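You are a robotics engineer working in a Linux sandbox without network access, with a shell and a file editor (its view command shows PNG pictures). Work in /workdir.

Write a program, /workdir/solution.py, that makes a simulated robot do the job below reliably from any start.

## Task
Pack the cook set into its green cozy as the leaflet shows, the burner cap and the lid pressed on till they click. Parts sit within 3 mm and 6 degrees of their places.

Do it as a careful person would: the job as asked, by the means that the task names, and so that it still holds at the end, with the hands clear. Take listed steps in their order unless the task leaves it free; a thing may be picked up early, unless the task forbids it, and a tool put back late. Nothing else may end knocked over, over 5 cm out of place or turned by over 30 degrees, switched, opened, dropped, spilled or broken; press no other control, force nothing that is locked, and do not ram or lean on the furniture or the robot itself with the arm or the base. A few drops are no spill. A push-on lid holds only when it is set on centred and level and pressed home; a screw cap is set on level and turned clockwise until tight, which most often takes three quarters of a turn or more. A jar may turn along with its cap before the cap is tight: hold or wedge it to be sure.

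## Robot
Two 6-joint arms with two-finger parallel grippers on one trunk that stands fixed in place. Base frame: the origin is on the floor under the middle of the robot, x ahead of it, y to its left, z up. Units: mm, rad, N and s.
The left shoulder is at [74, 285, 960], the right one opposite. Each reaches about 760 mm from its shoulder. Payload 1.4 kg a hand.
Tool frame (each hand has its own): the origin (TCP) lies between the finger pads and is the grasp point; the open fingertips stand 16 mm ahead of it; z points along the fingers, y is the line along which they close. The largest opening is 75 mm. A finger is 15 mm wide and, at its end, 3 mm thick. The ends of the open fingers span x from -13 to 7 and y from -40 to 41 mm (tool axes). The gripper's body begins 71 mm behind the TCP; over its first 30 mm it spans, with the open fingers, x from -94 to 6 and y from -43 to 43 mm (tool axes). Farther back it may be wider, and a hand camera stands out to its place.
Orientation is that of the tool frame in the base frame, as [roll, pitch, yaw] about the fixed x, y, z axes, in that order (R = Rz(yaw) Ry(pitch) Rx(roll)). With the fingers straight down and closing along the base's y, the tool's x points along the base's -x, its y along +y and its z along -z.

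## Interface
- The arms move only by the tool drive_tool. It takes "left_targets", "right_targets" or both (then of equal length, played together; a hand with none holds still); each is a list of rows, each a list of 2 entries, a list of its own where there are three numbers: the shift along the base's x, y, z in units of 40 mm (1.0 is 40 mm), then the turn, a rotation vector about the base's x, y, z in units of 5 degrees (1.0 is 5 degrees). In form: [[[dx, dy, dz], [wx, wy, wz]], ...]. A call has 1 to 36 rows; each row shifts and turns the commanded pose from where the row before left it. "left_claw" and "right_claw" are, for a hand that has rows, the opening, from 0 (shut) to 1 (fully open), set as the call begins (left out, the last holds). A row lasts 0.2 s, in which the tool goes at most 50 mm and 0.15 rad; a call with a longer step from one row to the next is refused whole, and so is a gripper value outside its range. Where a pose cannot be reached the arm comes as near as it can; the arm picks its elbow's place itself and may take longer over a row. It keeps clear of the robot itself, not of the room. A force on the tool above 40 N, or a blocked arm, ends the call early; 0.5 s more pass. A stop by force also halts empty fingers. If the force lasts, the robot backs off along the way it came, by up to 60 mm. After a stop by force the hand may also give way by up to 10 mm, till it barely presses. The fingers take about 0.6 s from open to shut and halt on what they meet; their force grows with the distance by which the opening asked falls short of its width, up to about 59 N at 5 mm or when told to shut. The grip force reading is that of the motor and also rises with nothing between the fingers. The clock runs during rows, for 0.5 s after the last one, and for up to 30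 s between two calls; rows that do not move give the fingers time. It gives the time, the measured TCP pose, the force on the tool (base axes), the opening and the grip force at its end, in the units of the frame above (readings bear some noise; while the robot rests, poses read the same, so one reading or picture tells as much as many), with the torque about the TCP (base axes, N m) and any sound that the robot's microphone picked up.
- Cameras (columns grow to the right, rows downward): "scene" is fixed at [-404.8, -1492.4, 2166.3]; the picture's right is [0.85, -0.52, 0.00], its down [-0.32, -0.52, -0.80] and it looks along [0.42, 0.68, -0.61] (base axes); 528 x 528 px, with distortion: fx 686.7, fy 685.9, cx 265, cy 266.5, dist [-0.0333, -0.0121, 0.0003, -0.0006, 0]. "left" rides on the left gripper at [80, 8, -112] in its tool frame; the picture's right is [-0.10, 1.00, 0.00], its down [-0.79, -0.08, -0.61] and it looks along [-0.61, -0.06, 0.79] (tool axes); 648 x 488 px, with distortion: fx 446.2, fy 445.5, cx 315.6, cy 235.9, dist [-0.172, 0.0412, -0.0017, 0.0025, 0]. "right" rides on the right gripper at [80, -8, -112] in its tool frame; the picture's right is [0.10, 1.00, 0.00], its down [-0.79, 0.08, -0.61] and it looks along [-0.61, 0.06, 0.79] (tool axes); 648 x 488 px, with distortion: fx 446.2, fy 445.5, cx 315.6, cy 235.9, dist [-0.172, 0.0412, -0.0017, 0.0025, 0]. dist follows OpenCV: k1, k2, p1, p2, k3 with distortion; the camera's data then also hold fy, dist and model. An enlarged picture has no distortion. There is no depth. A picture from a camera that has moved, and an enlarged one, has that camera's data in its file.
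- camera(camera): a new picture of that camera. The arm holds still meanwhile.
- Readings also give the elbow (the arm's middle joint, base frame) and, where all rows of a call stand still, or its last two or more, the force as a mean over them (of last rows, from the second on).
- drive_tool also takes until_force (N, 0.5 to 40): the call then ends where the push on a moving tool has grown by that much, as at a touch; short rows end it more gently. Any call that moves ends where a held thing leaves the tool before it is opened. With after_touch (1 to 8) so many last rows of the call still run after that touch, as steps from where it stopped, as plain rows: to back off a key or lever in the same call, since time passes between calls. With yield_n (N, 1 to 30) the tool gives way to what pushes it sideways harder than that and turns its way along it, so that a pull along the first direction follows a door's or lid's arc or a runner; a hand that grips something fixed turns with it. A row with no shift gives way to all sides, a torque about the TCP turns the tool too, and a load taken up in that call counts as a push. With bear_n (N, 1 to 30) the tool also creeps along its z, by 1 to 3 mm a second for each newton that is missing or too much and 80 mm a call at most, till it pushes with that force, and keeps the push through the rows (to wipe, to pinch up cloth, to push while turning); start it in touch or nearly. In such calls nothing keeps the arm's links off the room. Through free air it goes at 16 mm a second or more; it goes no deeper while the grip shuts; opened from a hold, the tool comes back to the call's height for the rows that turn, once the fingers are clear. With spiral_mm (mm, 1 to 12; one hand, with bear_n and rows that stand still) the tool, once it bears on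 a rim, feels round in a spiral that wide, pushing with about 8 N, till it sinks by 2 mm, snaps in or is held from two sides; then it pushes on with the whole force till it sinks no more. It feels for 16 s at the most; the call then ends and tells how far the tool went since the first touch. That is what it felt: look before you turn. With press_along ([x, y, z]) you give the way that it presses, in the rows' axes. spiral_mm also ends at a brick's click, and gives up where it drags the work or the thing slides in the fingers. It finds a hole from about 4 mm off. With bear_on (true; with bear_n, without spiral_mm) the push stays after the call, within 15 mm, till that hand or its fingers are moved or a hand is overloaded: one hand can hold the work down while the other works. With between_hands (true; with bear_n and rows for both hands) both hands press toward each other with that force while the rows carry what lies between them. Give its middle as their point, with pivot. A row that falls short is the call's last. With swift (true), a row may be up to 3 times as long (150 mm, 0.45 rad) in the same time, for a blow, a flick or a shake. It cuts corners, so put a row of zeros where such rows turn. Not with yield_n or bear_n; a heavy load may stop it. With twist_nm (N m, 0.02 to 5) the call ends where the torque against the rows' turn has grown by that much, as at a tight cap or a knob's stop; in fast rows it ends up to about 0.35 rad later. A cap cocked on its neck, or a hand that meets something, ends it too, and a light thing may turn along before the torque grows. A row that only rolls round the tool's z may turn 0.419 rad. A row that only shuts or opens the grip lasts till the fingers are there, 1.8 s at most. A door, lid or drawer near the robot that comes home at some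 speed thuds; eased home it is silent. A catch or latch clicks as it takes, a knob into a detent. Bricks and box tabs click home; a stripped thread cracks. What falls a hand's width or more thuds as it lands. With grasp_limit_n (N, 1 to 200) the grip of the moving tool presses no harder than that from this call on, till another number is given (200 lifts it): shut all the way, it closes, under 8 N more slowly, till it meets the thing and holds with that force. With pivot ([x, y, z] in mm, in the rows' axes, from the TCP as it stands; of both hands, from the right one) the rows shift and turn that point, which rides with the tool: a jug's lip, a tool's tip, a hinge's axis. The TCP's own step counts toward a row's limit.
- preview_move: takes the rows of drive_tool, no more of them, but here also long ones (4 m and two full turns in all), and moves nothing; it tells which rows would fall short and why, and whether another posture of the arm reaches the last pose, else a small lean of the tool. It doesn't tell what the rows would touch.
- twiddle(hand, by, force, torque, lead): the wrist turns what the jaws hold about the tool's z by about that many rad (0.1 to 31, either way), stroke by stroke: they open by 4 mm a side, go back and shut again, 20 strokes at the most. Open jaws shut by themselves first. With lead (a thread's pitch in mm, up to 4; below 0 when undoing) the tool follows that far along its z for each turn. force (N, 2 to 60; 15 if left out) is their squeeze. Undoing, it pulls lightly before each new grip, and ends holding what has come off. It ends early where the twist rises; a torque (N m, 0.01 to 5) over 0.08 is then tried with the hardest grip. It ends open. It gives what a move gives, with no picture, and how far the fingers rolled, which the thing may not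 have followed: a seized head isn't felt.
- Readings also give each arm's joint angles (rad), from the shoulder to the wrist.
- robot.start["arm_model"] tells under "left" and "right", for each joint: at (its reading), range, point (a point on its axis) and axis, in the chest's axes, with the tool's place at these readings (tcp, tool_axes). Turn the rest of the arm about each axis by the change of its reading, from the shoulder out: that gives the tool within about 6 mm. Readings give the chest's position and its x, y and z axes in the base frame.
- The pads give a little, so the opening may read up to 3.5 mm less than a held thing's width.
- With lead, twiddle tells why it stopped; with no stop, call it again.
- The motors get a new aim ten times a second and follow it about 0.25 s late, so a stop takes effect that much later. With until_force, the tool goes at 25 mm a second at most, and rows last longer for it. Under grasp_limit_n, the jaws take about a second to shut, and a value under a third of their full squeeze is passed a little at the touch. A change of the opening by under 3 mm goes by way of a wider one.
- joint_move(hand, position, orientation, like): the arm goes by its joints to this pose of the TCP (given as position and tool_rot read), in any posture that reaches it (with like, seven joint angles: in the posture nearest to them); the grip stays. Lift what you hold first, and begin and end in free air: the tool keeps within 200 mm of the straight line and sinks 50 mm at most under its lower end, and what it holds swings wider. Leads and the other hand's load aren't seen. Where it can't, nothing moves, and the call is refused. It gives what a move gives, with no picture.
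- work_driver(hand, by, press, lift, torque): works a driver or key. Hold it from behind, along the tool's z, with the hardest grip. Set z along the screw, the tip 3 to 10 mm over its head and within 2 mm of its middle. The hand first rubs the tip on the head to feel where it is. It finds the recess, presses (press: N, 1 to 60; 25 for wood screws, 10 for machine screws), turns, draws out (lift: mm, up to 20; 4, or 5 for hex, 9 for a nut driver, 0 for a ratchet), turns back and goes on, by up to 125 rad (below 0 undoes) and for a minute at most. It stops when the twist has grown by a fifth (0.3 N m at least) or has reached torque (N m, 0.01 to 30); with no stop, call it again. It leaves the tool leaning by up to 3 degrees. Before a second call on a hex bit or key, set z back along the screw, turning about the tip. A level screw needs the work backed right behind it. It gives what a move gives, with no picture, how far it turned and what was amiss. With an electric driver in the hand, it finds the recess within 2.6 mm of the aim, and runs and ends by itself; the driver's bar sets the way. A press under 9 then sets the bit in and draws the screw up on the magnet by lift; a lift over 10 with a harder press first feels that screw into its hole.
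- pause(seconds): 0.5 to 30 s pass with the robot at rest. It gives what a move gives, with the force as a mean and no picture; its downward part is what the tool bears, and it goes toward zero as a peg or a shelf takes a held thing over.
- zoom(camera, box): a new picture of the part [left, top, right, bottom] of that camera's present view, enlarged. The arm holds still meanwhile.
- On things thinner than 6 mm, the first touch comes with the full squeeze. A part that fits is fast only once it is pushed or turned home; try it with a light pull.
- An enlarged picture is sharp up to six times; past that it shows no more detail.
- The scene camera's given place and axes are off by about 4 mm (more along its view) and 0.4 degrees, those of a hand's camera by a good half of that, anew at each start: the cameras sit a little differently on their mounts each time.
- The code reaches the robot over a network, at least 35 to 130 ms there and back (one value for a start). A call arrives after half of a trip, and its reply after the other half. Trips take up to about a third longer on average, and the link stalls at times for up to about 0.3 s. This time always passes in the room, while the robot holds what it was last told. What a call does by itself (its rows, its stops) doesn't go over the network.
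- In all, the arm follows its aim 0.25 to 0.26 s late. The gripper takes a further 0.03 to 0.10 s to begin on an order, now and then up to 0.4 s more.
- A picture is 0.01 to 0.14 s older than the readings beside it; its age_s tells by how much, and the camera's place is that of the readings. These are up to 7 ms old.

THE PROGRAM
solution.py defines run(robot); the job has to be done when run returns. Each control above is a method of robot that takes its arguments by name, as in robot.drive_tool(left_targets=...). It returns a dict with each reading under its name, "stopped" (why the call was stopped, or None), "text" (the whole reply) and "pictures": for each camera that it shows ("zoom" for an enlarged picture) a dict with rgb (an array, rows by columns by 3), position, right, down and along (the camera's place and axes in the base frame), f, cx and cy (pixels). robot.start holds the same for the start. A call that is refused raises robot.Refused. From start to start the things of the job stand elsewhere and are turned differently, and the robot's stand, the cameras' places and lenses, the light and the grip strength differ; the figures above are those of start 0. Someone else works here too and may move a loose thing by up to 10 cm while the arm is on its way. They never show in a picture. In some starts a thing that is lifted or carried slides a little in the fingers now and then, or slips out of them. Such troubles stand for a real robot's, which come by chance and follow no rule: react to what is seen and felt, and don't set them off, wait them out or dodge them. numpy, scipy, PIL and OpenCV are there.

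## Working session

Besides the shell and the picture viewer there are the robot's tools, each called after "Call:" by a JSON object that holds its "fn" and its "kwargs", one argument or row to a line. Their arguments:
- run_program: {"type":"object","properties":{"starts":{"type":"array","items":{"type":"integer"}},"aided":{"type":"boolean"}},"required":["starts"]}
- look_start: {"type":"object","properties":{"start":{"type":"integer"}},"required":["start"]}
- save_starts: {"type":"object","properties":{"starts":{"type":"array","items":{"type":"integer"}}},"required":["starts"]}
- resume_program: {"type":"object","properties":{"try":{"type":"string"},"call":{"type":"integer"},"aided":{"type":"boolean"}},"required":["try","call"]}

Start 0 reads:
t: 0.0
left_position: [272.6, 24.7, 971.2]
left_tool_rot: [-3.141, 0.005, 3.14]
left_ft_force: [-0.1, 0.4, -0.8]
left_moment: [-0.01, 0.01, 0.01]
left_width: 75.0
left_gripper_force: 0.0
left_joint angles: [0.822, 0.403, 0.0, 1.372, 1.361, 1.574, 0.82]
left_elbow: [143.2, 207.7, 1202.0]
right_position: [303.9, -252.2, 1004.0]
right_tool_rot: [3.135, 0.002, -3.141]
right_ft_force: [0.1, -1.3, 0.1]
right_moment: [0.0, -0.01, 0.03]
right_width: 75.0
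right_gripper_force: 0.0
right_joint angles: [0.162, 0.075, 0.0, 1.653, 1.41, 1.566, 0.162]
right_elbow: [96.6, -292.1, 1221.0]
chest position: [0.0, -0.3, 960.0]
chest axes: [[1.0, 0.0, 0.0], [0.0, 1.0, 0.0], [0.0, 0.0, 1.0]]
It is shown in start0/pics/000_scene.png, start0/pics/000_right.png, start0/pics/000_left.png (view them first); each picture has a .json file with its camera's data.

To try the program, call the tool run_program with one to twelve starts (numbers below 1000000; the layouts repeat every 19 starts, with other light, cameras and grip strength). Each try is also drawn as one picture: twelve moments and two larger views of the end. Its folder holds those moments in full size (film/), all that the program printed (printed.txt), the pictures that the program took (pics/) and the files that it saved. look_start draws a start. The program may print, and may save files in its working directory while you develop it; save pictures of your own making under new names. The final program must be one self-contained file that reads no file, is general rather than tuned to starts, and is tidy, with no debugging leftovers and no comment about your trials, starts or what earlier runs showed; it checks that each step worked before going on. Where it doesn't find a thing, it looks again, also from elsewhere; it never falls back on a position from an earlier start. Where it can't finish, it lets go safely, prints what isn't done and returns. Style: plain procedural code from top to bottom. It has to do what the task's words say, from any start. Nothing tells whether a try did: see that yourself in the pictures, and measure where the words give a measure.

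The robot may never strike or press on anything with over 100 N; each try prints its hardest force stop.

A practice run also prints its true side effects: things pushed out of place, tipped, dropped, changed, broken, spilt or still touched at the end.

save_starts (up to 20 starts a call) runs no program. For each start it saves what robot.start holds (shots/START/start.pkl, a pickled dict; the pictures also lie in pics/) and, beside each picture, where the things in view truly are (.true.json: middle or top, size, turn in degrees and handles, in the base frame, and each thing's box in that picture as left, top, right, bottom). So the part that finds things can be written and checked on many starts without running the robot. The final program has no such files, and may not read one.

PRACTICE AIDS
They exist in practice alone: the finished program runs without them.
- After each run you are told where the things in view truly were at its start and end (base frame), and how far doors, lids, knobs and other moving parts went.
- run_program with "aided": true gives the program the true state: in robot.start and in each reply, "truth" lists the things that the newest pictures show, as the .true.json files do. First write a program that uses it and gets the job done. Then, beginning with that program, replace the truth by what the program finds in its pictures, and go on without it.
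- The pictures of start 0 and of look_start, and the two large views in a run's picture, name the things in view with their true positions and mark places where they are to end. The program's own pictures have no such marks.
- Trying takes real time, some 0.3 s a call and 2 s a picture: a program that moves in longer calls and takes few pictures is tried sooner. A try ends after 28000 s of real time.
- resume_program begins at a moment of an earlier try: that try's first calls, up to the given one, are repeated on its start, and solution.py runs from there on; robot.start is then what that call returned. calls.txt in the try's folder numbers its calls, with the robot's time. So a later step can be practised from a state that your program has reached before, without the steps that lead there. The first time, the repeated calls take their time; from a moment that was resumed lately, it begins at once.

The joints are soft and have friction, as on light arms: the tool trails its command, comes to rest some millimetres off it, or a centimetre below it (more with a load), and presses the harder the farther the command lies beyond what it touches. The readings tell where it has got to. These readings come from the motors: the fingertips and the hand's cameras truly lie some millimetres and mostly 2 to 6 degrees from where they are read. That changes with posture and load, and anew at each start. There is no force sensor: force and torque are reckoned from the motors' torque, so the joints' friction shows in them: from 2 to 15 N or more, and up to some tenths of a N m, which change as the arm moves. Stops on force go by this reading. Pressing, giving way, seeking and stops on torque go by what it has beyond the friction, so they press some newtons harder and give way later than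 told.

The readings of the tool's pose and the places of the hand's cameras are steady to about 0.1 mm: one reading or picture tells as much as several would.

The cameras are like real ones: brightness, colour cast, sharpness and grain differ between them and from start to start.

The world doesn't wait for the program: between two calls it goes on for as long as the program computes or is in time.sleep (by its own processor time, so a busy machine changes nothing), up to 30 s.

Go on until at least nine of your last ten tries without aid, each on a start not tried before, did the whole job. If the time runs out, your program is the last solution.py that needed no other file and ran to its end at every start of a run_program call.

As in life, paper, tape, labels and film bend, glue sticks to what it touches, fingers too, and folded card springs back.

```bash
cd /workdir; ls -laR . | head -60; cat start0/pics/*.json; nproc; free -g; python3 -c "import cv2, scipy, numpy; print(cv2.__version__, scipy.__version__, numpy.__version__)"
```

```text
.:
total 16
drwxr-xr-x  4 agent agent 4096 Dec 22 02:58 .
drwxr-xr-x 22 root  root  4096 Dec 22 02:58 ..
drwxr-xr-x  2 agent agent 4096 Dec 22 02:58 pics
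drwxr-xr-x  3 agent agent 4096 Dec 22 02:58 start0

./pics:
total 8
drwxr-xr-x 2 agent agent 4096 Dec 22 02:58 .
drwxr-xr-x 4 agent agent 4096 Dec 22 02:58 ..

./start0:
total 12
drwxr-xr-x 3 agent agent 4096 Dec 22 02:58 .
drwxr-xr-x 4 agent agent 4096 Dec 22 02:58 ..
drwxr-xr-x 2 agent agent 4096 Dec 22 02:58 pics

./start0/pics:
total 1136
drwxr-xr-x 2 agent agent   4096 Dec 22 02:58 .
drwxr-xr-x 3 agent agent   4096 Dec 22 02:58 ..
-rw-r--r-- 1 agent agent    274 Jan  1  1970 000_left.json
-rw-r--r-- 1 agent agent 375224 Jan  1  1970 000_left.png
-rw-r--r-- 1 agent agent    274 Jan  1  1970 000_right.json
-rw-r--r-- 1 agent agent 372097 Jan  1  1970 000_right.png
-rw-r--r-- 1 agent agent    278 Jan  1  1970 000_scene.json
-rw-r--r-- 1 agent agent 389862 Jan  1  1970 000_scene.png
{"position": [192.8, 34.1, 1081.9], "right": [0.0994, 0.995, -0.0012], "down": [0.7835, -0.0776, 0.6165], "along": [0.6133, -0.0623, -0.7874], "f": 446.2, "cx": 315.6, "cy": 235.9, "fy": 445.5, "dist": [-0.172, 0.0412, -0.0017, 0.0025, 0], "model": "radial", "age_s": 0.121}{"position": [224.2, -261.5, 1115.2], "right": [-0.0975, 0.9953, 0.0052], "down": [0.7861, 0.0738, 0.6136], "along": [0.6103, 0.064, -0.7896], "f": 446.2, "cx": 315.6, "cy": 235.9, "fy": 445.5, "dist": [-0.172, 0.0412, -0.0017, 0.0025, 0], "model": "radial", "age_s": 0.128}{"position": [-404.8, -1492.4, 2166.3], "right": [0.852, -0.5235, 0.0], "down": [-0.3173, -0.5165, -0.7953], "along": [0.4164, 0.6776, -0.6062], "f": 686.7, "cx": 265.0, "cy": 266.5, "fy": 685.9, "dist": [-0.0333, -0.0121, 0.0003, -0.0006, 0], "model": "radial", "age_s": 0.134}2
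               total        used        free      shared  buff/cache   available
Mem:               3           0           3           0           0           3
Swap:              0           0           0
4.12.0 1.16.1 2.3.5
```

View /workdir/start0/pics/000_scene.png

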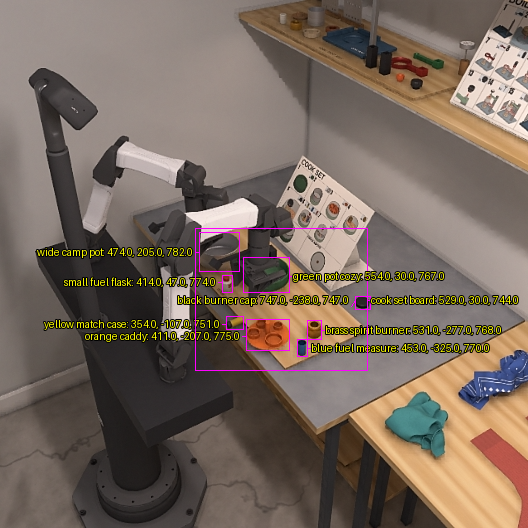

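View /workdir/start0/pics/000_right.png

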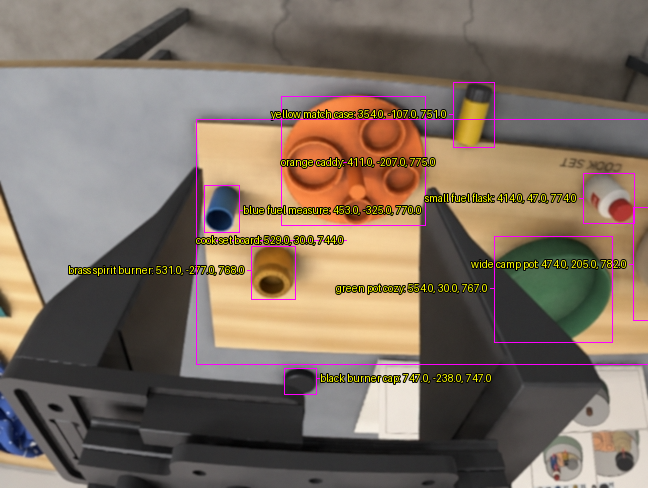

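View /workdir/start0/pics/000_left.png

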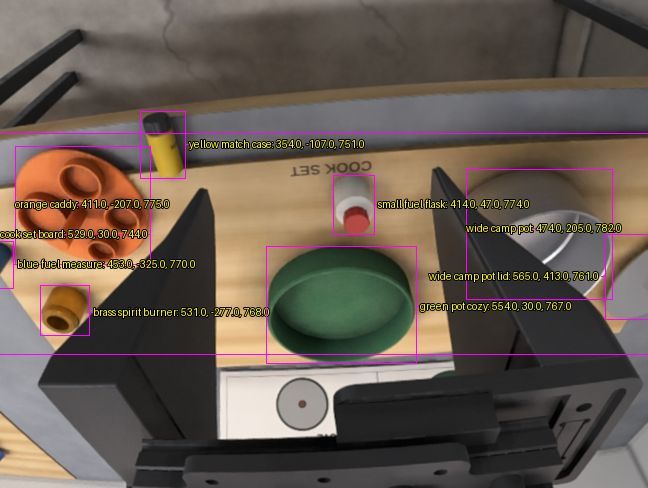

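Call:
{"fn": "save_starts", "kwargs": {
  "starts": [0,1,2,3,4,5,6,7,8,9,10,11,12,13,14,15,16,17,18]
}}

```text
shots/0: start.pkl, pics/000_scene.true.json, pics/000_right.true.json, pics/000_left.true.json
shots/1: start.pkl, pics/000_scene.true.json, pics/000_right.true.json, pics/000_left.true.json
shots/2: start.pkl, pics/000_scene.true.json, pics/000_right.true.json, pics/000_left.true.json
shots/3: start.pkl, pics/000_scene.true.json, pics/000_right.true.json, pics/000_left.true.json
shots/4: start.pkl, pics/000_scene.true.json, pics/000_right.true.json, pics/000_left.true.json
shots/5: start.pkl, pics/000_scene.true.json, pics/000_right.true.json, pics/000_left.true.json
shots/6: start.pkl, pics/000_scene.true.json, pics/000_right.true.json, pics/000_left.true.json
shots/7: start.pkl, pics/000_scene.true.json, pics/000_right.true.json, pics/000_left.true.json
shots/8: start.pkl, pics/000_scene.true.json, pics/000_right.true.json, pics/000_left.true.json
shots/9: start.pkl, pics/000_scene.true.json, pics/000_right.true.json, pics/000_left.true.json
shots/10: start.pkl, pics/000_scene.true.json, pics/000_right.true.json, pics/000_left.true.json
shots/11: start.pkl, pics/000_scene.true.json, pics/000_right.true.json, pics/000_left.true.json
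shots/12: start.pkl, pics/000_scene.true.json, pics/000_right.true.json, pics/000_left.true.json
shots/13: start.pkl, pics/000_scene.true.json, pics/000_right.true.json, pics/000_left.true.json
shots/14: start.pkl, pics/000_scene.true.json, pics/000_right.true.json, pics/000_left.true.json
shots/15: start.pkl, pics/000_scene.true.json, pics/000_right.true.json, pics/000_left.true.json
shots/16: start.pkl, pics/000_scene.true.json, pics/000_right.true.json, pics/000_left.true.json
shots/17: start.pkl, pics/000_scene.true.json, pics/000_right.true.json, pics/000_left.true.json
shots/18: start.pkl, pics/000_scene.true.json, pics/000_right.true.json, pics/000_left.true.json
```

```bash
cd /workdir; ls -R shots | head -40; cat shots/0/pics/*scene*.true.json
```

```text
shots:
0
1
10
11
12
13
14
15
16
17
18
2
3
4
5
6
7
8
9

shots/0:
pics
start.pkl

shots/0/pics:
000_left.json
000_left.png
000_left.true.json
000_right.json
000_right.png
000_right.true.json
000_scene.json
000_scene.png
000_scene.true.json

shots/1:
pics
start.pkl

{"time_s": 0.0, "things": [{"name": "wide camp pot", "centre": [474.0, 205.0, 782.0], "size": [140.0, 140.0, 66.0], "yaw": -90.0, "tilt": 0, "foot_top_z": [749.0, 815.0], "box": [199, 232, 239, 271]}, {"name": "orange caddy", "centre": [411.0, -207.0, 775.0], "size": [131.0, 131.0, 52.0], "yaw": 88.0, "tilt": 0, "foot_top_z": [749.0, 801.0], "box": [246, 319, 289, 350]}, {"name": "brass spirit burner", "centre": [531.0, -277.0, 768.0], "size": [44.0, 44.0, 38.0], "yaw": -41.0, "tilt": 0, "foot_top_z": [749.0, 787.0], "box": [307, 320, 321, 339]}, {"name": "small fuel flask", "centre": [414.0, 47.0, 774.0], "size": [32.0, 32.0, 51.0], "yaw": 64.0, "tilt": 0, "foot_top_z": [749.0, 800.0], "box": [222, 275, 232, 292]}, {"name": "blue fuel measure", "centre":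 [453.0, -325.0, 770.0], "size": [26.0, 26.0, 42.0], "yaw": 58.0, "tilt": 0, "foot_top_z": [749.0, 791.0], "box": [297, 339, 307, 356]}, {"name": "yellow match case", "centre": [354.0, -107.0, 751.0], "size": [22.0, 22.0, 51.0], "yaw": -90.0, "tilt": 90, "foot_top_z": [736.0, 766.0], "box": [226, 316, 243, 329]}, {"name": "black burner cap", "centre": [747.0, -238.0, 747.0], "size": [45.0, 45.0, 14.0], "yaw": 26.0, "tilt": 0, "foot_top_z": [740.0, 753.0], "box": [355, 296, 370, 309]}, {"name": "wide camp pot lid", "centre": [565.0, 413.0, 761.0], "size": [143.0, 143.0, 25.0], "yaw": -24.0, "tilt": 8, "foot_top_z": [736.0, 787.0]}, {"name": "cook set board", "centre": [529.0, 30.0, 744.0], "size": [760.0, 300.0, 9.0], "yaw": -90.0, "tilt": 0, "foot_top_z": [740.0, 749.0], "box": [195, 228, 367, 370]}, {"name": "green pot cozy", "centre": [554.0, 30.0, 767.0], "size": [154.0, 154.0, 36.0], "yaw": -90.0, "tilt": 0, "foot_top_z": [749.0, 785.0], "box": [243, 257, 289, 292]}]}
```

```bash
cd /workdir; cat > tab.py <<'E'
import json,glob,pickle
for s in range(19):
    d={}
    for c in ['scene','left','right']:
        for t in json.load(open(f'shots/{s}/pics/000_{c}.true.json'))['things']:
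            d[t['name']]=t
    st=pickle.load(open(f'shots/{s}/start.pkl','rb'))
    print('== start',s, st['left_position'],st['right_position'], st['chest position'] if 'chest position' in st else '', st['pictures']['scene']['position'])
    for n in sorted(d):
        t=d[n]; print('   %-28s'%n,t['centre'],t['size'],t['yaw'],t['tilt'],t['foot_top_z'], {k:v for k,v in t.items() if k not in('name','centre','size','yaw','tilt','foot_top_z','box')} or '')
E
python3 tab.py; python3 -c "
import pickle
st=pickle.load(open('shots/0/start.pkl','rb'))
for k,v in st.items():
    if k!='pictures': print(k,v)
    else:
        for c,p in v.items(): print(c,{a:(b if a!='rgb' else b.shape) for a,b in p.items()})
"
```

```text
== start 0 [272.6, 24.7, 971.2] [303.9, -252.2, 1004.0] [0.0, -0.3, 960.0] [ -404.8 -1492.4  2166.3]
   black burner cap             [747.0, -238.0, 747.0] [45.0, 45.0, 14.0] 26.0 0 [740.0, 753.0] 
   blue fuel measure            [453.0, -325.0, 770.0] [26.0, 26.0, 42.0] 58.0 0 [749.0, 791.0] 
   brass spirit burner          [531.0, -277.0, 768.0] [44.0, 44.0, 38.0] -41.0 0 [749.0, 787.0] 
   cook set board               [529.0, 30.0, 744.0] [760.0, 300.0, 9.0] -90.0 0 [740.0, 749.0] 
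   green pot cozy               [554.0, 30.0, 767.0] [154.0, 154.0, 36.0] -90.0 0 [749.0, 785.0] 
   orange caddy                 [411.0, -207.0, 775.0] [131.0, 131.0, 52.0] 88.0 0 [749.0, 801.0] 
   small fuel flask             [414.0, 47.0, 774.0] [32.0, 32.0, 51.0] 64.0 0 [749.0, 800.0] 
   wide camp pot                [474.0, 205.0, 782.0] [140.0, 140.0, 66.0] -90.0 0 [749.0, 815.0] 
   wide camp pot lid            [565.0, 413.0, 761.0] [143.0, 143.0, 25.0] -24.0 8 [736.0, 787.0] 
   yellow match case            [354.0, -107.0, 751.0] [22.0, 22.0, 51.0] -90.0 90 [736.0, 766.0] 
== start 1 [265.0, 70.6, 998.8] [319.2, -286.6, 990.4] [0.0, 0.2, 960.1] [  108.4 -1176.1  1120.3]
   black burner cap             [414.0, -263.0, 756.0] [45.0, 45.0, 14.0] 169.0 0 [749.0, 762.0] 
   blue fuel measure            [677.0, -198.0, 761.0] [26.0, 26.0, 42.0] -171.0 0 [740.0, 782.0] 
   brass spirit burner          [413.0, -340.0, 768.0] [44.0, 44.0, 38.0] 124.0 0 [749.0, 787.0] 
   cook set board               [379.0, 30.0, 744.0] [760.0, 300.0, 9.0] -90.0 0 [740.0, 749.0] 
   cook set leaflet             [668.0, 114.0, 873.0] [420.0, 193.0, 265.0] -85.0 0 [740.0, 1005.0] 
   green pot cozy               [404.0, 30.0, 767.0] [154.0, 154.0, 36.0] -90.0 0 [749.0, 785.0] 
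   orange caddy                 [311.0, -141.0, 775.0] [131.0, 131.0, 52.0] 10.0 0 [749.0, 801.0] 
   small fuel flask             [292.0, -15.0, 774.0] [32.0, 32.0, 51.0] -131.0 0 [749.0, 800.0] 
   wide camp pot                [324.0, 205.0, 782.0] [140.0, 140.0, 66.0] -90.0 0 [749.0, 815.0] 
   wide camp pot lid            [405.0, 394.0, 761.0] [143.0, 143.0, 25.0] 27.0 0 [749.0, 774.0] 
   yellow match case            [244.0, -268.0, 774.0] [22.0, 22.0, 51.0] -14.0 0 [749.0, 800.0] 
== start 2 [254.2, 97.6, 1013.5] [303.2, -140.8, 970.3] [-0.0, 0.0, 960.1] [  21.2 -673.9 1158.7]
   black burner cap             [542.0, -94.0, 756.0] [45.0, 45.0, 14.0] 167.0 0 [749.0, 762.0] 
   blue fuel measure            [349.0, -223.0, 770.0] [26.0, 26.0, 42.0] 108.0 0 [749.0, 791.0] 
   brass spirit burner          [364.0, 42.0, 768.0] [44.0, 44.0, 38.0] -59.0 0 [749.0, 787.0] 
   cook set board               [479.0, 80.0, 744.0] [760.0, 300.0, 9.0] -90.0 0 [740.0, 749.0] 
   green pot cozy               [504.0, 80.0, 767.0] [154.0, 154.0, 36.0] -90.0 0 [749.0, 785.0] 
   orange caddy                 [421.0, -86.0, 775.0] [131.0, 131.0, 52.0] 10.0 0 [749.0, 801.0] 
   small fuel flask             [660.0, -176.0, 765.0] [32.0, 32.0, 51.0] 125.0 61 [733.0, 797.0] 
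   wide camp pot                [399.0, 297.0, 782.0] [140.0, 140.0, 66.0] -46.0 0 [749.0, 815.0] 
   wide camp pot lid            [608.0, 421.0, 760.0] [143.0, 143.0, 25.0] 103.0 6 [738.0, 782.0] 
   yellow match case            [361.0, -272.0, 774.0] [22.0, 22.0, 51.0] -51.0 0 [749.0, 800.0] 
== start 3 [254.2, 99.8, 1024.2] [270.3, -450.0, 998.1] [0.1, -0.1, 960.0] [ -262.1 -1822.9  1996. ]
   black burner cap             [377.0, 45.0, 756.0] [45.0, 45.0, 14.0] -178.0 0 [749.0, 762.0] 
   blue fuel measure            [301.0, -73.0, 761.0] [26.0, 26.0, 42.0] -30.0 0 [740.0, 782.0] 
   brass spirit burner          [550.0, -135.0, 768.0] [44.0, 44.0, 38.0] 95.0 0 [749.0, 787.0] 
   cook set board               [479.0, 30.0, 744.0] [760.0, 300.0, 9.0] -90.0 0 [740.0, 749.0] 
   green pot cozy               [504.0, 30.0, 767.0] [154.0, 154.0, 36.0] -90.0 0 [749.0, 785.0] 
   orange caddy                 [434.0, -150.0, 775.0] [131.0, 131.0, 52.0] -90.0 0 [749.0, 801.0] 
   small fuel flask             [451.0, -279.0, 774.0] [32.0, 32.0, 51.0] 93.0 0 [749.0, 800.0] 
stopped None
text t: 0.0
left_position: [272.6, 24.7, 971.2]
left_tool_rot: [-3.141, 0.005, 3.14]
left_ft_force: [-0.1, 0.4, -0.8]
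left_moment: [-0.01, 0.01, 0.01]
left_width: 75.0
left_gripper_force: 0.0
left_joint angles: [0.822, 0.403, 0.0, 1.372, 1.361, 1.574, 0.82]
left_elbow: [143.2, 207.7, 1202.0]
right_position: [303.9, -252.2, 1004.0]
right_tool_rot: [3.135, 0.002, -3.141]
right_ft_force: [0.1, -1.3, 0.1]
right_moment: [0.0, -0.01, 0.03]
right_width: 75.0
right_gripper_force: 0.0
right_joint angles: [0.162, 0.075, 0.0, 1.653, 1.41, 1.566, 0.162]
right_elbow: [96.6, -292.1, 1221.0]
chest position: [0.0, -0.3, 960.0]
chest axes: [[1.0, 0.0, 0.0], [0.0, 1.0, 0.0], [0.0, 0.0, 1.0]]
t 0.0
left_position [272.6, 24.7, 971.2]
left_tool_rot [-3.141, 0.005, 3.14]
left_ft_force [-0.1, 0.4, -0.8]
left_moment [-0.01, 0.01, 0.01]
left_width 75.0
left_gripper_force 0.0
left_joint angles [0.822, 0.403, 0.0, 1.372, 1.361, 1.574, 0.82]
left_elbow [143.2, 207.7, 1202.0]
right_position [303.9, -252.2, 1004.0]
right_tool_rot [3.135, 0.002, -3.141]
right_ft_force [0.1, -1.3, 0.1]
right_moment [0.0, -0.01, 0.03]
right_width 75.0
right_gripper_force 0.0
right_joint angles [0.162, 0.075, 0.0, 1.653, 1.41, 1.566, 0.162]
right_elbow [96.6, -292.1, 1221.0]
chest position [0.0, -0.3, 960.0]
chest axes [[1.0, 0.0, 0.0], [0.0, 1.0, 0.0], [0.0, 0.0, 1.0]]
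scene {'position': array([ -404.8, -1492.4,  2166.3]), 'right': array([ 0.852 , -0.5235,  0.    ]), 'down': array([-0.3173, -0.5165, -0.7953]), 'along': array([ 0.4164,  0.6776, -0.6062]), 'f': 686.7, 'cx': 265.0, 'cy': 266.5, 'fy': 685.9, 'dist': array([-0.0333, -0.0121,  0.0003, -0.0006,  0.    ]), 'model': 'radial', 'age_s': 0.134, 'rgb': (528, 528, 3)}
right {'position': array([ 224.2, -261.5, 1115.2]), 'right': array([-0.0975,  0.9953,  0.0052]), 'down': array([0.7861, 0.0738, 0.6136]), 'along': array([ 0.6103,  0.064 , -0.7896]), 'f': 446.2, 'cx': 315.6, 'cy': 235.9, 'fy': 445.5, 'dist': array([-0.172 ,  0.0412, -0.0017,  0.0025,  0.    ]), 'model': 'radial', 'age_s': 0.128, 'rgb': (488, 648, 3)}
left {'position': array([ 192.8,   34.1, 1081.9]), 'right': array([ 0.0994,  0.995 , -0.0012]), 'down': array([ 0.7835, -0.0776,  0.6165]), 'along': array([ 0.6133, -0.0623, -0.7874]), 'f': 446.2, 'cx': 315.6, 'cy': 235.9, 'fy': 445.5, 'dist': array([-0.172 ,  0.0412, -0.0017,  0.0025,  0.    ]), 'model': 'radial', 'age_s': 0.121, 'rgb': (488, 648, 3)}
arm_model {'left': {'at': [0.82275, 0.40265, 0.0, 1.37253, 1.36205, 1.57481, 0.82065], 'range': [[-2.58309, 3.01942], [-1.53589, 2.05949], [0.0, 0.0], [0.03491, 3.05433], [-1.53589, 1.53589], [0.03491, 3.10669], [-2.05949, 2.05949]], 'point': [[60.0, 300.0, -40.9], [73.6, 285.3, 0.0], [73.6, 285.3, 0.0], [144.0, 209.5, 242.9], [315.4, 24.7, 251.9], [342.5, -4.5, 178.1], [315.9, 24.5, 142.6]], 'axis': [[0.0, 0.0, -1.0], [0.733, 0.6802, 0.0], [0.0, 0.0, 0.0], [0.733, 0.6802, 0.0], [0.733, 0.6802, 0.0], [0.6802, -0.733, 0.0044], [-0.0059, 0.0005, 1.0]], 'slides': [False, False, False, False, False, False, False], 'tcp': [272.6, 24.5, 11.4], 'tool_axes': [[-1.0, 0.0021, -0.0059], [0.0021, 1.0, -0.0005], [0.0059, -0.0005, -1.0]]},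 'right': {'at': [0.16179, 0.07522, 0.0, 1.6523, 1.4111, 1.56469, 0.16214], 'range': [[-2.58309, 3.01942], [-1.53589, 2.05949], [0.0, 0.0], [0.03491, 3.05433], [-1.53589, 1.53589], [0.03491, 3.10669], [-2.05949, 2.05949]], 'point': [[60.0, -300.0, -40.9], [79.7, -296.8, 0.0], [79.7, -296.8, 0.0], [99.3, -293.6, 263.3], [347.4, -253.1, 284.3], [386.6, -246.7, 210.4], [347.7, -252.8, 175.0]], 'axis': [[0.0, 0.0, 1.0], [-0.161, 0.987, 0.0], [0.0, 0.0, 0.0], [-0.161, 0.987, 0.0], [-0.161, 0.987, 0.0], [-0.9869, -0.161, -0.003], [0.002, 0.0065, -1.0]], 'slides': [False, False, False, False, False, False, False], 'tcp': [303.9, -252.0, 43.9], 'tool_axes': [[-1.0, 0.0004, -0.002], [0.0004, 1.0, 0.0065], [0.002, 0.0065, -1.0]]}}Traceback (most recent call last):
  File "/workdir/tab.py", line 10, in <module>
    t=d[n]; print('   %-28s'%n,t['centre'],t['size'],t['yaw'],t['tilt'],t['foot_top_z'], {k:v for k,v in t.items() if k not in('name','centre','size','yaw','tilt','foot_top_z','box')} or '')
                                           ~^^^^^^^^
KeyError: 'size'
```

```bash
cd /workdir; cat > tab.py <<'E'
import json,glob,pickle
for s in range(3,19):
    d={}
    for c in ['scene','left','right']:
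        for t in json.load(open(f'shots/{s}/pics/000_{c}.true.json'))['things']:
            d[t['name']]=t
    st=pickle.load(open(f'shots/{s}/start.pkl','rb'))
    print('== start',s, st['left_position'],st['right_position'], st['pictures']['scene']['position'])
    for n in sorted(d):
        t=d[n]; print('  ',n,*[str(t.get(k)).replace('.0','').replace(' ','') for k in ('centre','size','yaw','tilt')], {k:v for k,v in t.items() if k not in('name','centre','size','yaw','tilt','foot_top_z','box')} or '')
E
python3 tab.py
python3 -c "
from PIL import Image
for c,(w,h) in dict(scene=(528,528)).items():
  for k in range(2):
    im=Image.new('RGB',(4*480,3*480))
    for i in range(12):
        s=k*12+i
        if s<19:
            a=Image.open(f'shots/{s}/pics/000_{c}.png'); print(s,a.size); im.paste(a.resize((480,480)),((i%4)*480,(i//4)*480))
    im.save(f'm_{c}{k}.png')
"
```

```text
== start 3 [254.2, 99.8, 1024.2] [270.3, -450.0, 998.1] [ -262.1 -1822.9  1996. ]
   black burner cap [377,45,756] [45,45,14] -178 0 
   blue fuel measure [301,-73,761] [26,26,42] -30 0 
   brass spirit burner [550,-135,768] [44,44,38] 95 0 
   cook set board [479,30,744] [760,300,9] -90 0 
   green pot cozy [504,30,767] [154,154,36] -90 0 
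   orange caddy [434,-150,775] [131,131,52] -90 0 
   small fuel flask [451,-279,774] [32,32,51] 93 0 
   teal pack towel [515,-712,761] None None None {'corners': [[437.0, -660.0, 754.0], [475.0, -814.0, 758.0], [590.0, -733.0, 749.0], [611.0, -631.0, 741.0]], 'top_z': 807.0}
   wide camp pot [377,255,782] [140,140,66] -107 0 
   wide camp pot lid [629,384,758] [143,143,25] 93 5 
   yellow match case [660,-230,751] [22,22,51] -97 90 
== start 4 [292.4, 161.7, 1022.4] [266.0, -66.0, 969.8] [  82.1 -587.3 1368.2]
   black burner cap [295,80,756] [45,45,14] 134 0 
   blue fuel measure [488,-217,770] [26,26,42] -147 0 
   brass spirit burner [460,14,768] [44,44,38] -177 0 
   cook set board [429,130,744] [760,300,9] -90 0 
   cook set leaflet [700,120,873] [420,193,265] -93 0 
   green pot cozy [454,130,767] [154,154,36] -90 0 
   orange caddy [330,-61,775] [131,131,52] 78 0 
   small fuel flask [537,-89,774] [32,32,51] 68 0 
   wide camp pot [333,342,782] [140,140,66] -99 0 
   wide camp pot lid [528,448,761] [143,143,25] 74 0 
   yellow match case [559,90,774] [22,22,51] 101 0 
== start 5 [262.9, 72.7, 1015.3] [330.0, -216.3, 969.8] [  10.5 -943.5 1663. ]
   black burner cap [507,-313,756] [45,45,14] -168 0 
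   blue fuel measure [299,-276,753] [26,26,42] -79 91 
   brass spirit burner [645,-228,764] [44,44,38] 172 17 
   cook set board [479,30,744] [760,300,9] -90 0 
   green pot cozy [504,30,767] [154,154,36] -90 0 
   orange caddy [354,-340,775] [131,131,52] 90 0 
   small fuel flask [588,-312,774] [32,32,51] -39 0 
   wide camp pot [368,202,782] [140,140,66] -78 0 
   wide camp pot lid [602,352,761] [143,143,25] -58 0 
   yellow match case [370,-17,774] [22,22,51] 92 0 
== start 6 [273.1, 21.7, 971.4] [204.6, -508.9, 1020.6] [ 181.4  142.4 1873.6]
   black burner cap [569,-394,747] [45,45,14] 72 0 
   blue fuel measure [363,-310,770] [26,26,42] -148 0 
   brass spirit burner [551,-223,768] [44,44,38] 168 0 
   cook set board [429,30,744] [760,300,9] -90 0 
   green pot cozy [454,30,767] [154,154,36] -90 0 
   orange caddy [383,-173,775] [131,131,52] -26 0 
   small fuel flask [258,-171,765] [32,32,51] 44 0 
   teal pack towel [465,-712,761] None None None {'corners': [[387.0, -660.0, 754.0], [425.0, -814.0, 758.0], [540.0, -733.0, 749.0], [561.0, -631.0, 741.0]], 'top_z': 807.0}
   wide camp pot [374,205,782] [140,140,66] -90 0 
   wide camp pot lid [494,387,761] [143,143,25] 11 0 
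   yellow match case [465,-313,774] [22,22,51] 41 0 
== start 7 [310.1, 126.4, 969.9] [247.6, -482.9, 1005.8] [ -31.6  215.2 2173.4]
   black burner cap [565,-303,755] [45,45,14] 96 24 
   blue fuel measure [345,29,753] [26,26,42] 88 90 
   brass spirit burner [458,-287,768] [44,44,38] 135 0 
   cook set board [529,80,744] [760,300,9] -90 0 
   green pot cozy [554,80,767] [154,154,36] -90 0 
   orange caddy [484,-100,775] [131,131,52] -90 0 
   small fuel flask [629,-207,774] [32,32,51] -73 0 
   teal pack towel [565,-662,761] None None None {'corners': [[487.0, -610.0, 754.0], [525.0, -764.0, 758.0], [640.0, -683.0, 749.0], [661.0, -581.0, 741.0]], 'top_z': 807.0}
   wide camp pot [474,255,782] [140,140,66] -90 0 
   wide camp pot lid [659,430,759] [143,143,25] -120 6 
   yellow match case [559,-203,774] [22,22,51] -13 0 
== start 8 [269.5, 48.1, 971.1] [300.6, -255.9, 970.4] [ -171.9 -1439.1  1448.9]
   black burner cap [308,-271,751] [45,45,14] 26 12 
   blue fuel measure [441,-368,770] [26,26,42] -32 0 
   brass spirit burner [372,-68,768] [44,44,38] -153 0 
   cook set board [479,-20,744] [760,300,9] -90 0 
   green pot cozy [504,-20,767] [154,154,36] -90 0 
   orange caddy [492,-207,775] [131,131,52] -81 0 
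   small fuel flask [370,-155,774] [32,32,51] 98 0 
   wide camp pot [357,161,782] [140,140,66] -112 0 
   wide camp pot lid [506,367,761] [143,143,25] -4 7 
   yellow match case [598,-285,774] [22,22,51] -17 0 
== start 9 [274.0, -4.1, 971.3] [268.6, -391.6, 970.2] [-482.3 -869.6 1605.5]
   black burner cap [262,-290,752] [45,45,14] 98 13 
   blue fuel measure [324,-445,770] [26,26,42] -173 0 
   brass spirit burner [516,-469,764] [44,44,38] -78 15 
   cook set board [429,-70,744] [760,300,9] -90 0 
   green pot cozy [454,-70,767] [154,154,36] -90 0 
   orange caddy [407,-251,775] [131,131,52] -19 0 
   small fuel flask [368,-373,774] [32,32,51] -90 0 
   wide camp pot [374,105,782] [140,140,66] -90 0 
   wide camp pot lid [473,291,761] [143,143,25] 75 0 
   yellow match case [548,-328,774] [22,22,51] 174 0 
== start 10 [306.0, 134.7, 970.1] [319.2, -105.6, 969.8] [  82.5  -66.6 2135.6]
   black burner cap [366,-257,756] [45,45,14] -177 0 
   blue fuel measure [377,92,770] [26,26,42] 175 0 
   brass spirit burner [599,-153,768] [44,44,38] 138 0 
   cook set board [479,80,744] [760,300,9] -90 0 
   green pot cozy [504,80,767] [154,154,36] -90 0 
   orange caddy [369,-104,775] [131,131,52] 104 0 
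   small fuel flask [581,-266,774] [32,32,51] 59 0 
   wide camp pot [431,398,782] [140,140,66] -105 0 
   wide camp pot lid [645,409,759] [143,143,25] 130 6 
   yellow match case [494,-275,774] [22,22,51] 134 0 
== start 11 [259.1, 76.9, 1012.7] [244.5, -486.1, 1020.9] [ 158.9  186.4 1800. ]
   black burner cap [569,-346,756] [45,45,14] -115 0 
   blue fuel measure [536,-207,770] [26,26,42] 103 0 
   brass spirit burner [522,121,768] [44,44,38] -179 0 
   cook set board [429,-20,744] [760,300,9] -90 0 
   green pot cozy [454,-20,767] [154,154,36] -90 0 
   orange caddy [384,-200,775] [131,131,52] -90 0 
   small fuel flask [485,-457,756] [32,32,51] 175 90 
   teal pack towel [465,-762,761] None None None {'corners': [[387.0, -710.0, 754.0], [425.0, -864.0, 758.0], [540.0, -783.0, 749.0], [561.0, -681.0, 741.0]], 'top_z': 807.0}
   wide camp pot [331,192,782] [140,140,66] 176 0 
   wide camp pot lid [577,294,761] [143,143,25] -10 0 
   yellow match case [435,-428,751] [22,22,51] -170 90 
== start 12 [318.2, 99.7, 970.4] [322.1, -227.8, 1014.6] [-128.9 -658.1 1188.3]
   black burner cap [520,-279,756] [45,45,14] 35 0 
   blue fuel measure [330,-279,770] [26,26,42] 102 0 
   brass spirit burner [519,-50,768] [44,44,38] -90 0 
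   cook set board [429,80,744] [760,300,9] -90 0 
   cook set leaflet [721,56,873] [420,193,265] -93 0 
   green pot cozy [454,80,767] [154,154,36] -90 0 
   orange caddy [380,-136,775] [131,131,52] 97 0 
   small fuel flask [415,-276,774] [32,32,51] 107 0 
   wide camp pot [330,255,782] [140,140,66] 84 0 
   wide camp pot lid [535,423,761] [143,143,25] 79 5 
   yellow match case [534,-111,774] [22,22,51] 125 0 
== start 13 [263.8, 70.8, 996.0] [274.9, -189.8, 1016.0] [ -40.7 -675.8 1373.9]
   black burner cap [494,-148,756] [45,45,14] 47 0 
   blue fuel measure [308,-26,770] [26,26,42] -13 0 
   brass spirit burner [441,-365,764] [44,44,38] -163 17 
   cook set board [429,30,744] [760,300,9] -90 0 
   green pot cozy [454,30,767] [154,154,36] -90 0 
   orange caddy [384,-150,775] [131,131,52] -90 0 
   small fuel flask [509,-279,774] [32,32,51] -147 0 
   wide camp pot [374,205,782] [140,140,66] -90 0 
   wide camp pot lid [493,401,761] [143,143,25] 135 0 
   yellow match case [266,-83,765] [22,22,51] -178 0 
== start 14 [291.6, 421.0, 1020.5] [339.3, -201.3, 969.9] [ -12.1 -356.2 2126.6]
   black burner cap [288,-326,756] [45,45,14] 47 0 
   blue fuel measure [359,-347,770] [26,26,42] -82 0 
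   brass spirit burner [505,134,768] [44,44,38] -155 0 
   cook set board [429,-20,744] [760,300,9] -90 0 
   cook set leaflet [720,-48,873] [420,193,265] -94 0 
   green pot cozy [454,-20,767] [154,154,36] -90 0 
   orange caddy [384,-200,775] [131,131,52] -90 0 
   small fuel flask [354,-454,756] [32,32,51] -1 90 
   wide camp pot [374,155,782] [140,140,66] -90 0 
   wide camp pot lid [550,335,759] [143,143,25] -101 6 
   yellow match case [516,-367,774] [22,22,51] -128 0 
== start 15 [273.5, 14.9, 971.3] [311.1, -243.2, 970.2] [ 223.  -748.7 1398.1]
   black burner cap [514,-242,756] [45,45,14] 180 0 
   blue fuel measure [425,-337,770] [26,26,42] -149 0 
   brass spirit burner [593,-347,768] [44,44,38] -6 0 
   cook set board [479,-20,744] [760,300,9] -90 0 
   green pot cozy [504,-20,767] [154,154,36] -90 0 
   orange caddy [370,-188,775] [131,131,52] -98 0 
   small fuel flask [612,-176,774] [32,32,51] 4 0 
   wide camp pot [374,228,782] [140,140,66] -159 0 
   wide camp pot lid [574,300,761] [143,143,25] -73 0 
   yellow match case [444,-383,774] [22,22,51] -173 0 
== start 16 [271.9, 3.8, 971.8] [328.6, -317.5, 970.1] [ 315.6 -901.1 1429.8]
   black burner cap [545,-319,756] [45,45,14] 87 0 
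   blue fuel measure [299,-153,761] [26,26,42] 20 0 
   brass spirit burner [460,-232,768] [44,44,38] -64 0 
   cook set board [479,-70,744] [760,300,9] -90 0 
   green pot cozy [504,-70,767] [154,154,36] -90 0 
   orange caddy [501,-472,773] [131,131,52] -89 6 
   small fuel flask [331,-411,774] [32,32,51] -156 0 
   wide camp pot [424,105,782] [140,140,66] -90 0 
   wide camp pot lid [497,277,761] [143,143,25] -81 0 
   yellow match case [394,-298,774] [22,22,51] 81 0 
== start 17 [261.9, 80.7, 997.1] [341.8, -197.9, 969.7] [-267.7 -376.  1417.1]
   black burner cap [275,-167,755] [45,45,14] -69 22 
   blue fuel measure [340,-153,770] [26,26,42] -173 0 
   brass spirit burner [516,-176,768] [44,44,38] -12 0 
   cook set board [429,130,744] [760,300,9] -90 0 
   green pot cozy [454,130,767] [154,154,36] -90 0 
   orange caddy [334,-34,775] [131,131,52] 85 0 
   small fuel flask [327,91,774] [32,32,51] -40 0 
   wide camp pot [361,293,782] [140,140,66] -2 0 
   wide camp pot lid [437,493,761] [143,143,25] -10 0 
   yellow match case [434,-295,765] [22,22,51] 64 0 
== start 18 [225.0, 499.6, 1009.0] [323.7, -87.1, 969.3] [ 186.7 -883.4 1724.9]
   black burner cap [441,-267,752] [45,45,14] -98 14 
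   blue fuel measure [389,12,770] [26,26,42] 24 0 
   brass spirit burner [587,276,768] [44,44,38] 178 0 
   cook set board [529,130,744] [760,300,9] -90 0 
   green pot cozy [554,130,767] [154,154,36] -90 0 
   orange caddy [645,-206,775] [131,131,52] 21 0 
   small fuel flask [500,-241,774] [32,32,51] 2 0 
   wide camp pot [404,336,782] [140,140,66] -133 0 
   wide camp pot lid [687,462,759] [143,143,25] -164 6 
   yellow match case [342,-183,751] [22,22,51] 84 90 
0 (528, 528)
1 (528, 528)
2 (528, 528)
3 (528, 528)
4 (528, 528)
5 (528, 528)
6 (528, 528)
7 (528, 528)
8 (528, 528)
9 (528, 528)
10 (528, 528)
11 (528, 528)
12 (528, 528)
13 (528, 528)
14 (528, 528)
15 (528, 528)
16 (528, 528)
17 (528, 528)
18 (528, 528)
```

View /workdir/m_scene0.png

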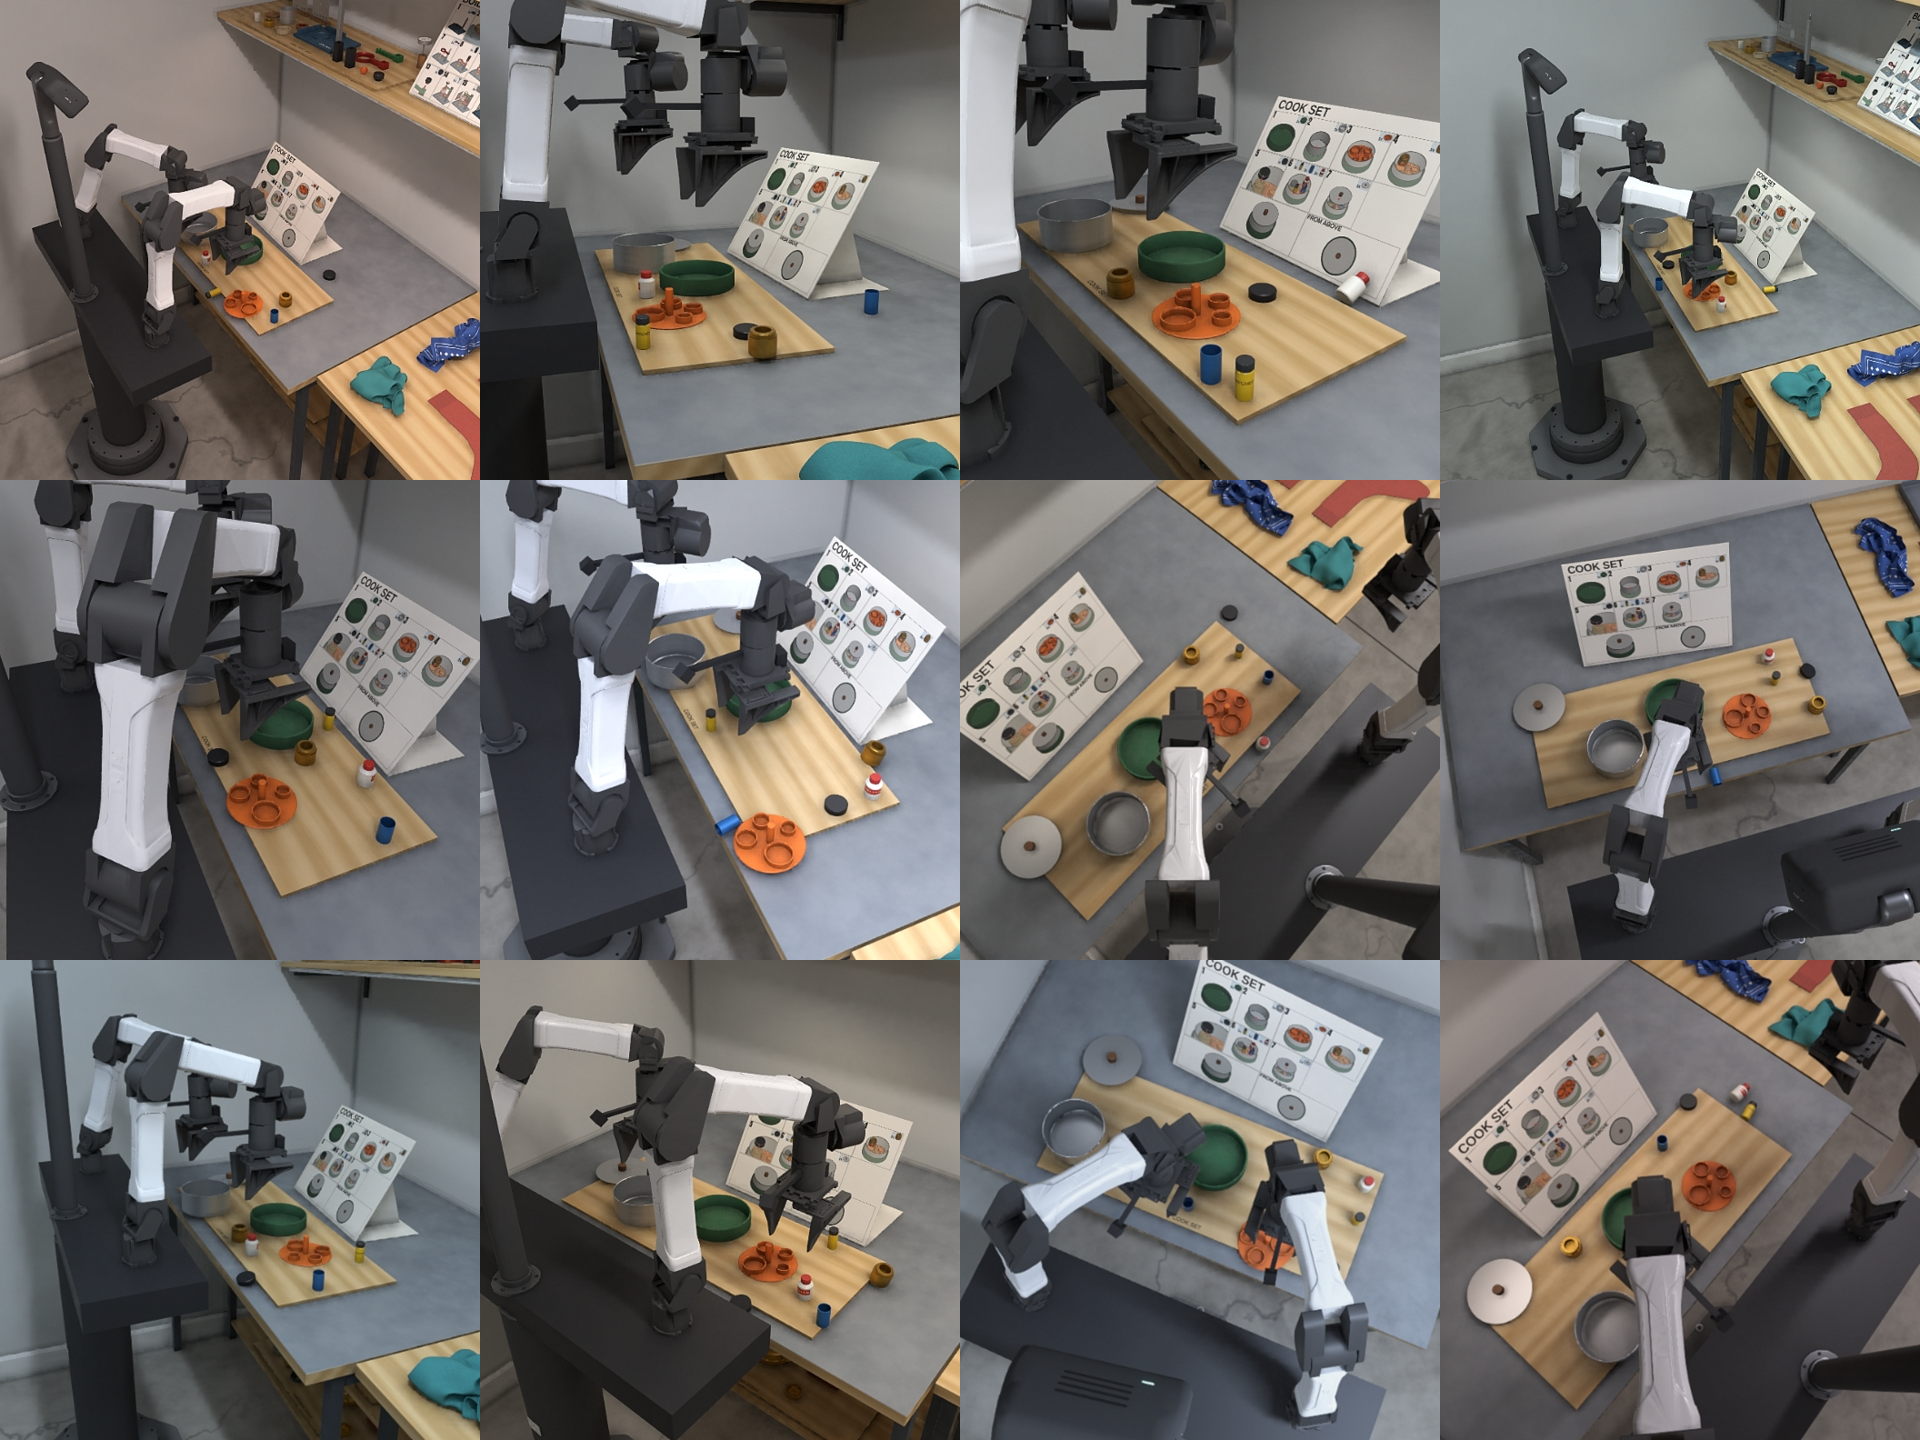

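```bash
cd /workdir; cat > solution.py <<'E'
import numpy as np
from PIL import Image
def run(robot):
    for i,b in enumerate([[280,90,528,338],[330,105,430,205],[400,115,500,215],[440,125,528,213],[300,165,390,255],[350,175,450,275],[290,205,440,325],[190,290,330,400],[60,190,290,330],[240,360,340,460]]):
        r=robot.zoom(camera='scene',box=b)
        print({k:v for k,v in r['pictures']['zoom'].items() if k!='rgb'}, r['pictures']['zoom']['rgb'].shape)
    print(r['text'])
E
```

```text
(no output)
```

Call:
{"fn": "run_program", "kwargs": {
  "starts": [2]
}}

```text
start 2: the program ran to its end; ended at 1 s after 10 calls; force stops 0; side effects: none; picture: runs/002_start2/film.png
truly, at the start (base frame, mm): wide camp pot middle [399.0, 297.0, 782.0], turned -46.0 degrees; orange caddy middle [421.0, -86.0, 775.0], turned 10.0 degrees; brass spirit burner middle [364.0, 42.0, 768.0], turned -59.0 degrees; small fuel flask middle [660.0, -176.0, 765.0], turned 125.0 degrees; blue fuel measure middle [349.0, -223.0, 770.0], turned 108.0 degrees; yellow match case middle [361.0, -272.0, 774.0], turned -51.0 degrees; black burner cap middle [542.0, -94.0, 756.0], turned 167.0 degrees; wide camp pot lid middle [608.0, 421.0, 760.0], turned 103.0 degrees; cook set board middle [479.0, 80.0, 744.0], turned -90.0 degrees; green pot cozy middle [504.0, 80.0, 767.0], turned -90.0 degrees
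truly, at the end (base frame, mm): wide camp pot middle [399.0, 297.0, 782.0], turned -46.0 degrees; orange caddy middle [421.0, -86.0, 775.0], turned 10.0 degrees; brass spirit burner middle [364.0, 42.0, 768.0], turned -59.0 degrees; small fuel flask middle [660.0, -176.0, 765.0], turned 125.0 degrees; blue fuel measure middle [349.0, -223.0, 770.0], turned 108.0 degrees; yellow match case middle [361.0, -272.0, 774.0], turned -51.0 degrees; black burner cap middle [542.0, -94.0, 756.0], turned 167.0 degrees; wide camp pot lid middle [608.0, 421.0, 760.0], turned 103.0 degrees; cook set board middle [479.0, 80.0, 744.0], turned -90.0 degrees; green pot cozy middle [504.0, 80.0, 767.0], turned -90.0 degrees
), 'right': array([ 0.8202, -0.5721,  0.    ]), 'down': array([-0.2156, -0.309 , -0.9263]), 'along': array([ 0.53  ,  0.7597, -0.3768]), 'f': 1280.3, 'cx': -31.7, 'cy': 376.1, 'age_s': 0.105} (528, 528, 3)
{'position': array([  21.2, -673.9, 1158.7]), 'right': array([ 0.8202, -0.5721,  0.    ]), 'down': array([-0.2156, -0.309 , -0.9263]), 'along': array([ 0.53  ,  0.7597, -0.3768]), 'f': 3180.7, 'cx': -339.8, 'cy': 850.1, 'age_s': 0.072} (528, 528, 3)
{'position': array([  21.2, -673.9, 1158.7]), 'right': array([ 0.8202, -0.5721,  0.    ]), 'down': array([-0.2156, -0.309 , -0.9263]), 'along': array([ 0.53  ,  0.7597, -0.3768]), 'f': 3157.3, 'cx': -702.2, 'cy': 794.9, 'age_s': 0.096} (528, 528, 3)
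{'position': array([  21.2, -673.9, 1158.7]), 'right': array([ 0.8202, -0.5721,  0.    ]), 'down': array([-0.2156, -0.309 , -0.9263]), 'along': array([ 0.53  ,  0.7597, -0.3768]), 'f': 3571.3, 'cx': -1031.2, 'cy': 841.6, 'age_s': 0.119} (528, 528, 3)
{'position': array([  21.2, -673.9, 1158.7]), 'right': array([ 0.8202, -0.5721,  0.    ]), 'down': array([-0.2156, -0.309 , -0.9263]), 'along': array([ 0.53  ,  0.7597, -0.3768]), 'f': 3554.9, 'cx': -204.4, 'cy': 595.4, 'age_s': 0.086} (528, 528, 3)
{'position': array([  21.2, -673.9, 1158.7]), 'right': array([ 0.8202, -0.5721,  0.    ]), 'down': array([-0.2156, -0.309 , -0.9263]), 'along': array([ 0.53  ,  0.7597, -0.3768]), 'f': 3185.9, 'cx': -445.4, 'cy': 482.4, 'age_s': 0.119} (528, 528, 3)
{'position': array([  21.2, -673.9, 1158.7]), 'right': array([ 0.8202, -0.5721,  0.    ]), 'down': array([-0.2156, -0.309 , -0.9263]), 'along': array([ 0.53  ,  0.7597, -0.3768]), 'f': 2132.1, 'cx': -87.7, 'cy': 269.1, 'age_s': 0.083} (528, 528, 3)
{'position': array([  21.2, -673.9, 1158.7]), 'right': array([ 0.8202, -0.5721,  0.    ]), 'down': array([-0.2156, -0.309 , -0.9263]), 'along': array([ 0.53  ,  0.7597, -0.3768]), 'f': 2291.3, 'cx': 282.7, 'cy': -32.6, 'age_s': 0.107} (528, 528, 3)
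{'position': array([  21.2, -673.9, 1158.7]), 'right': array([ 0.8202, -0.5721,  0.    ]), 'down': array([-0.2156, -0.309 , -0.9263]), 'along': array([ 0.53  ,  0.7597, -0.3768]), 'f': 1391.8, 'cx': 470.7, 'cy': 278.9, 'age_s': 0.063} (528, 528, 3)
{'position': array([  21.2, -673.9, 1158.7]), 'right': array([ 0.8202, -0.5721,  0.    ]), 'down': array([-0.2156, -0.309 , -0.9263]), 'along': array([ 0.53  ,  0.7597, -0.3768]), 'f': 3185.9, 'cx': 132.3, 'cy': -490.7, 'age_s': 0.097} (528, 528, 3)
5.24 times; it has an f, cx and cy of its own
```

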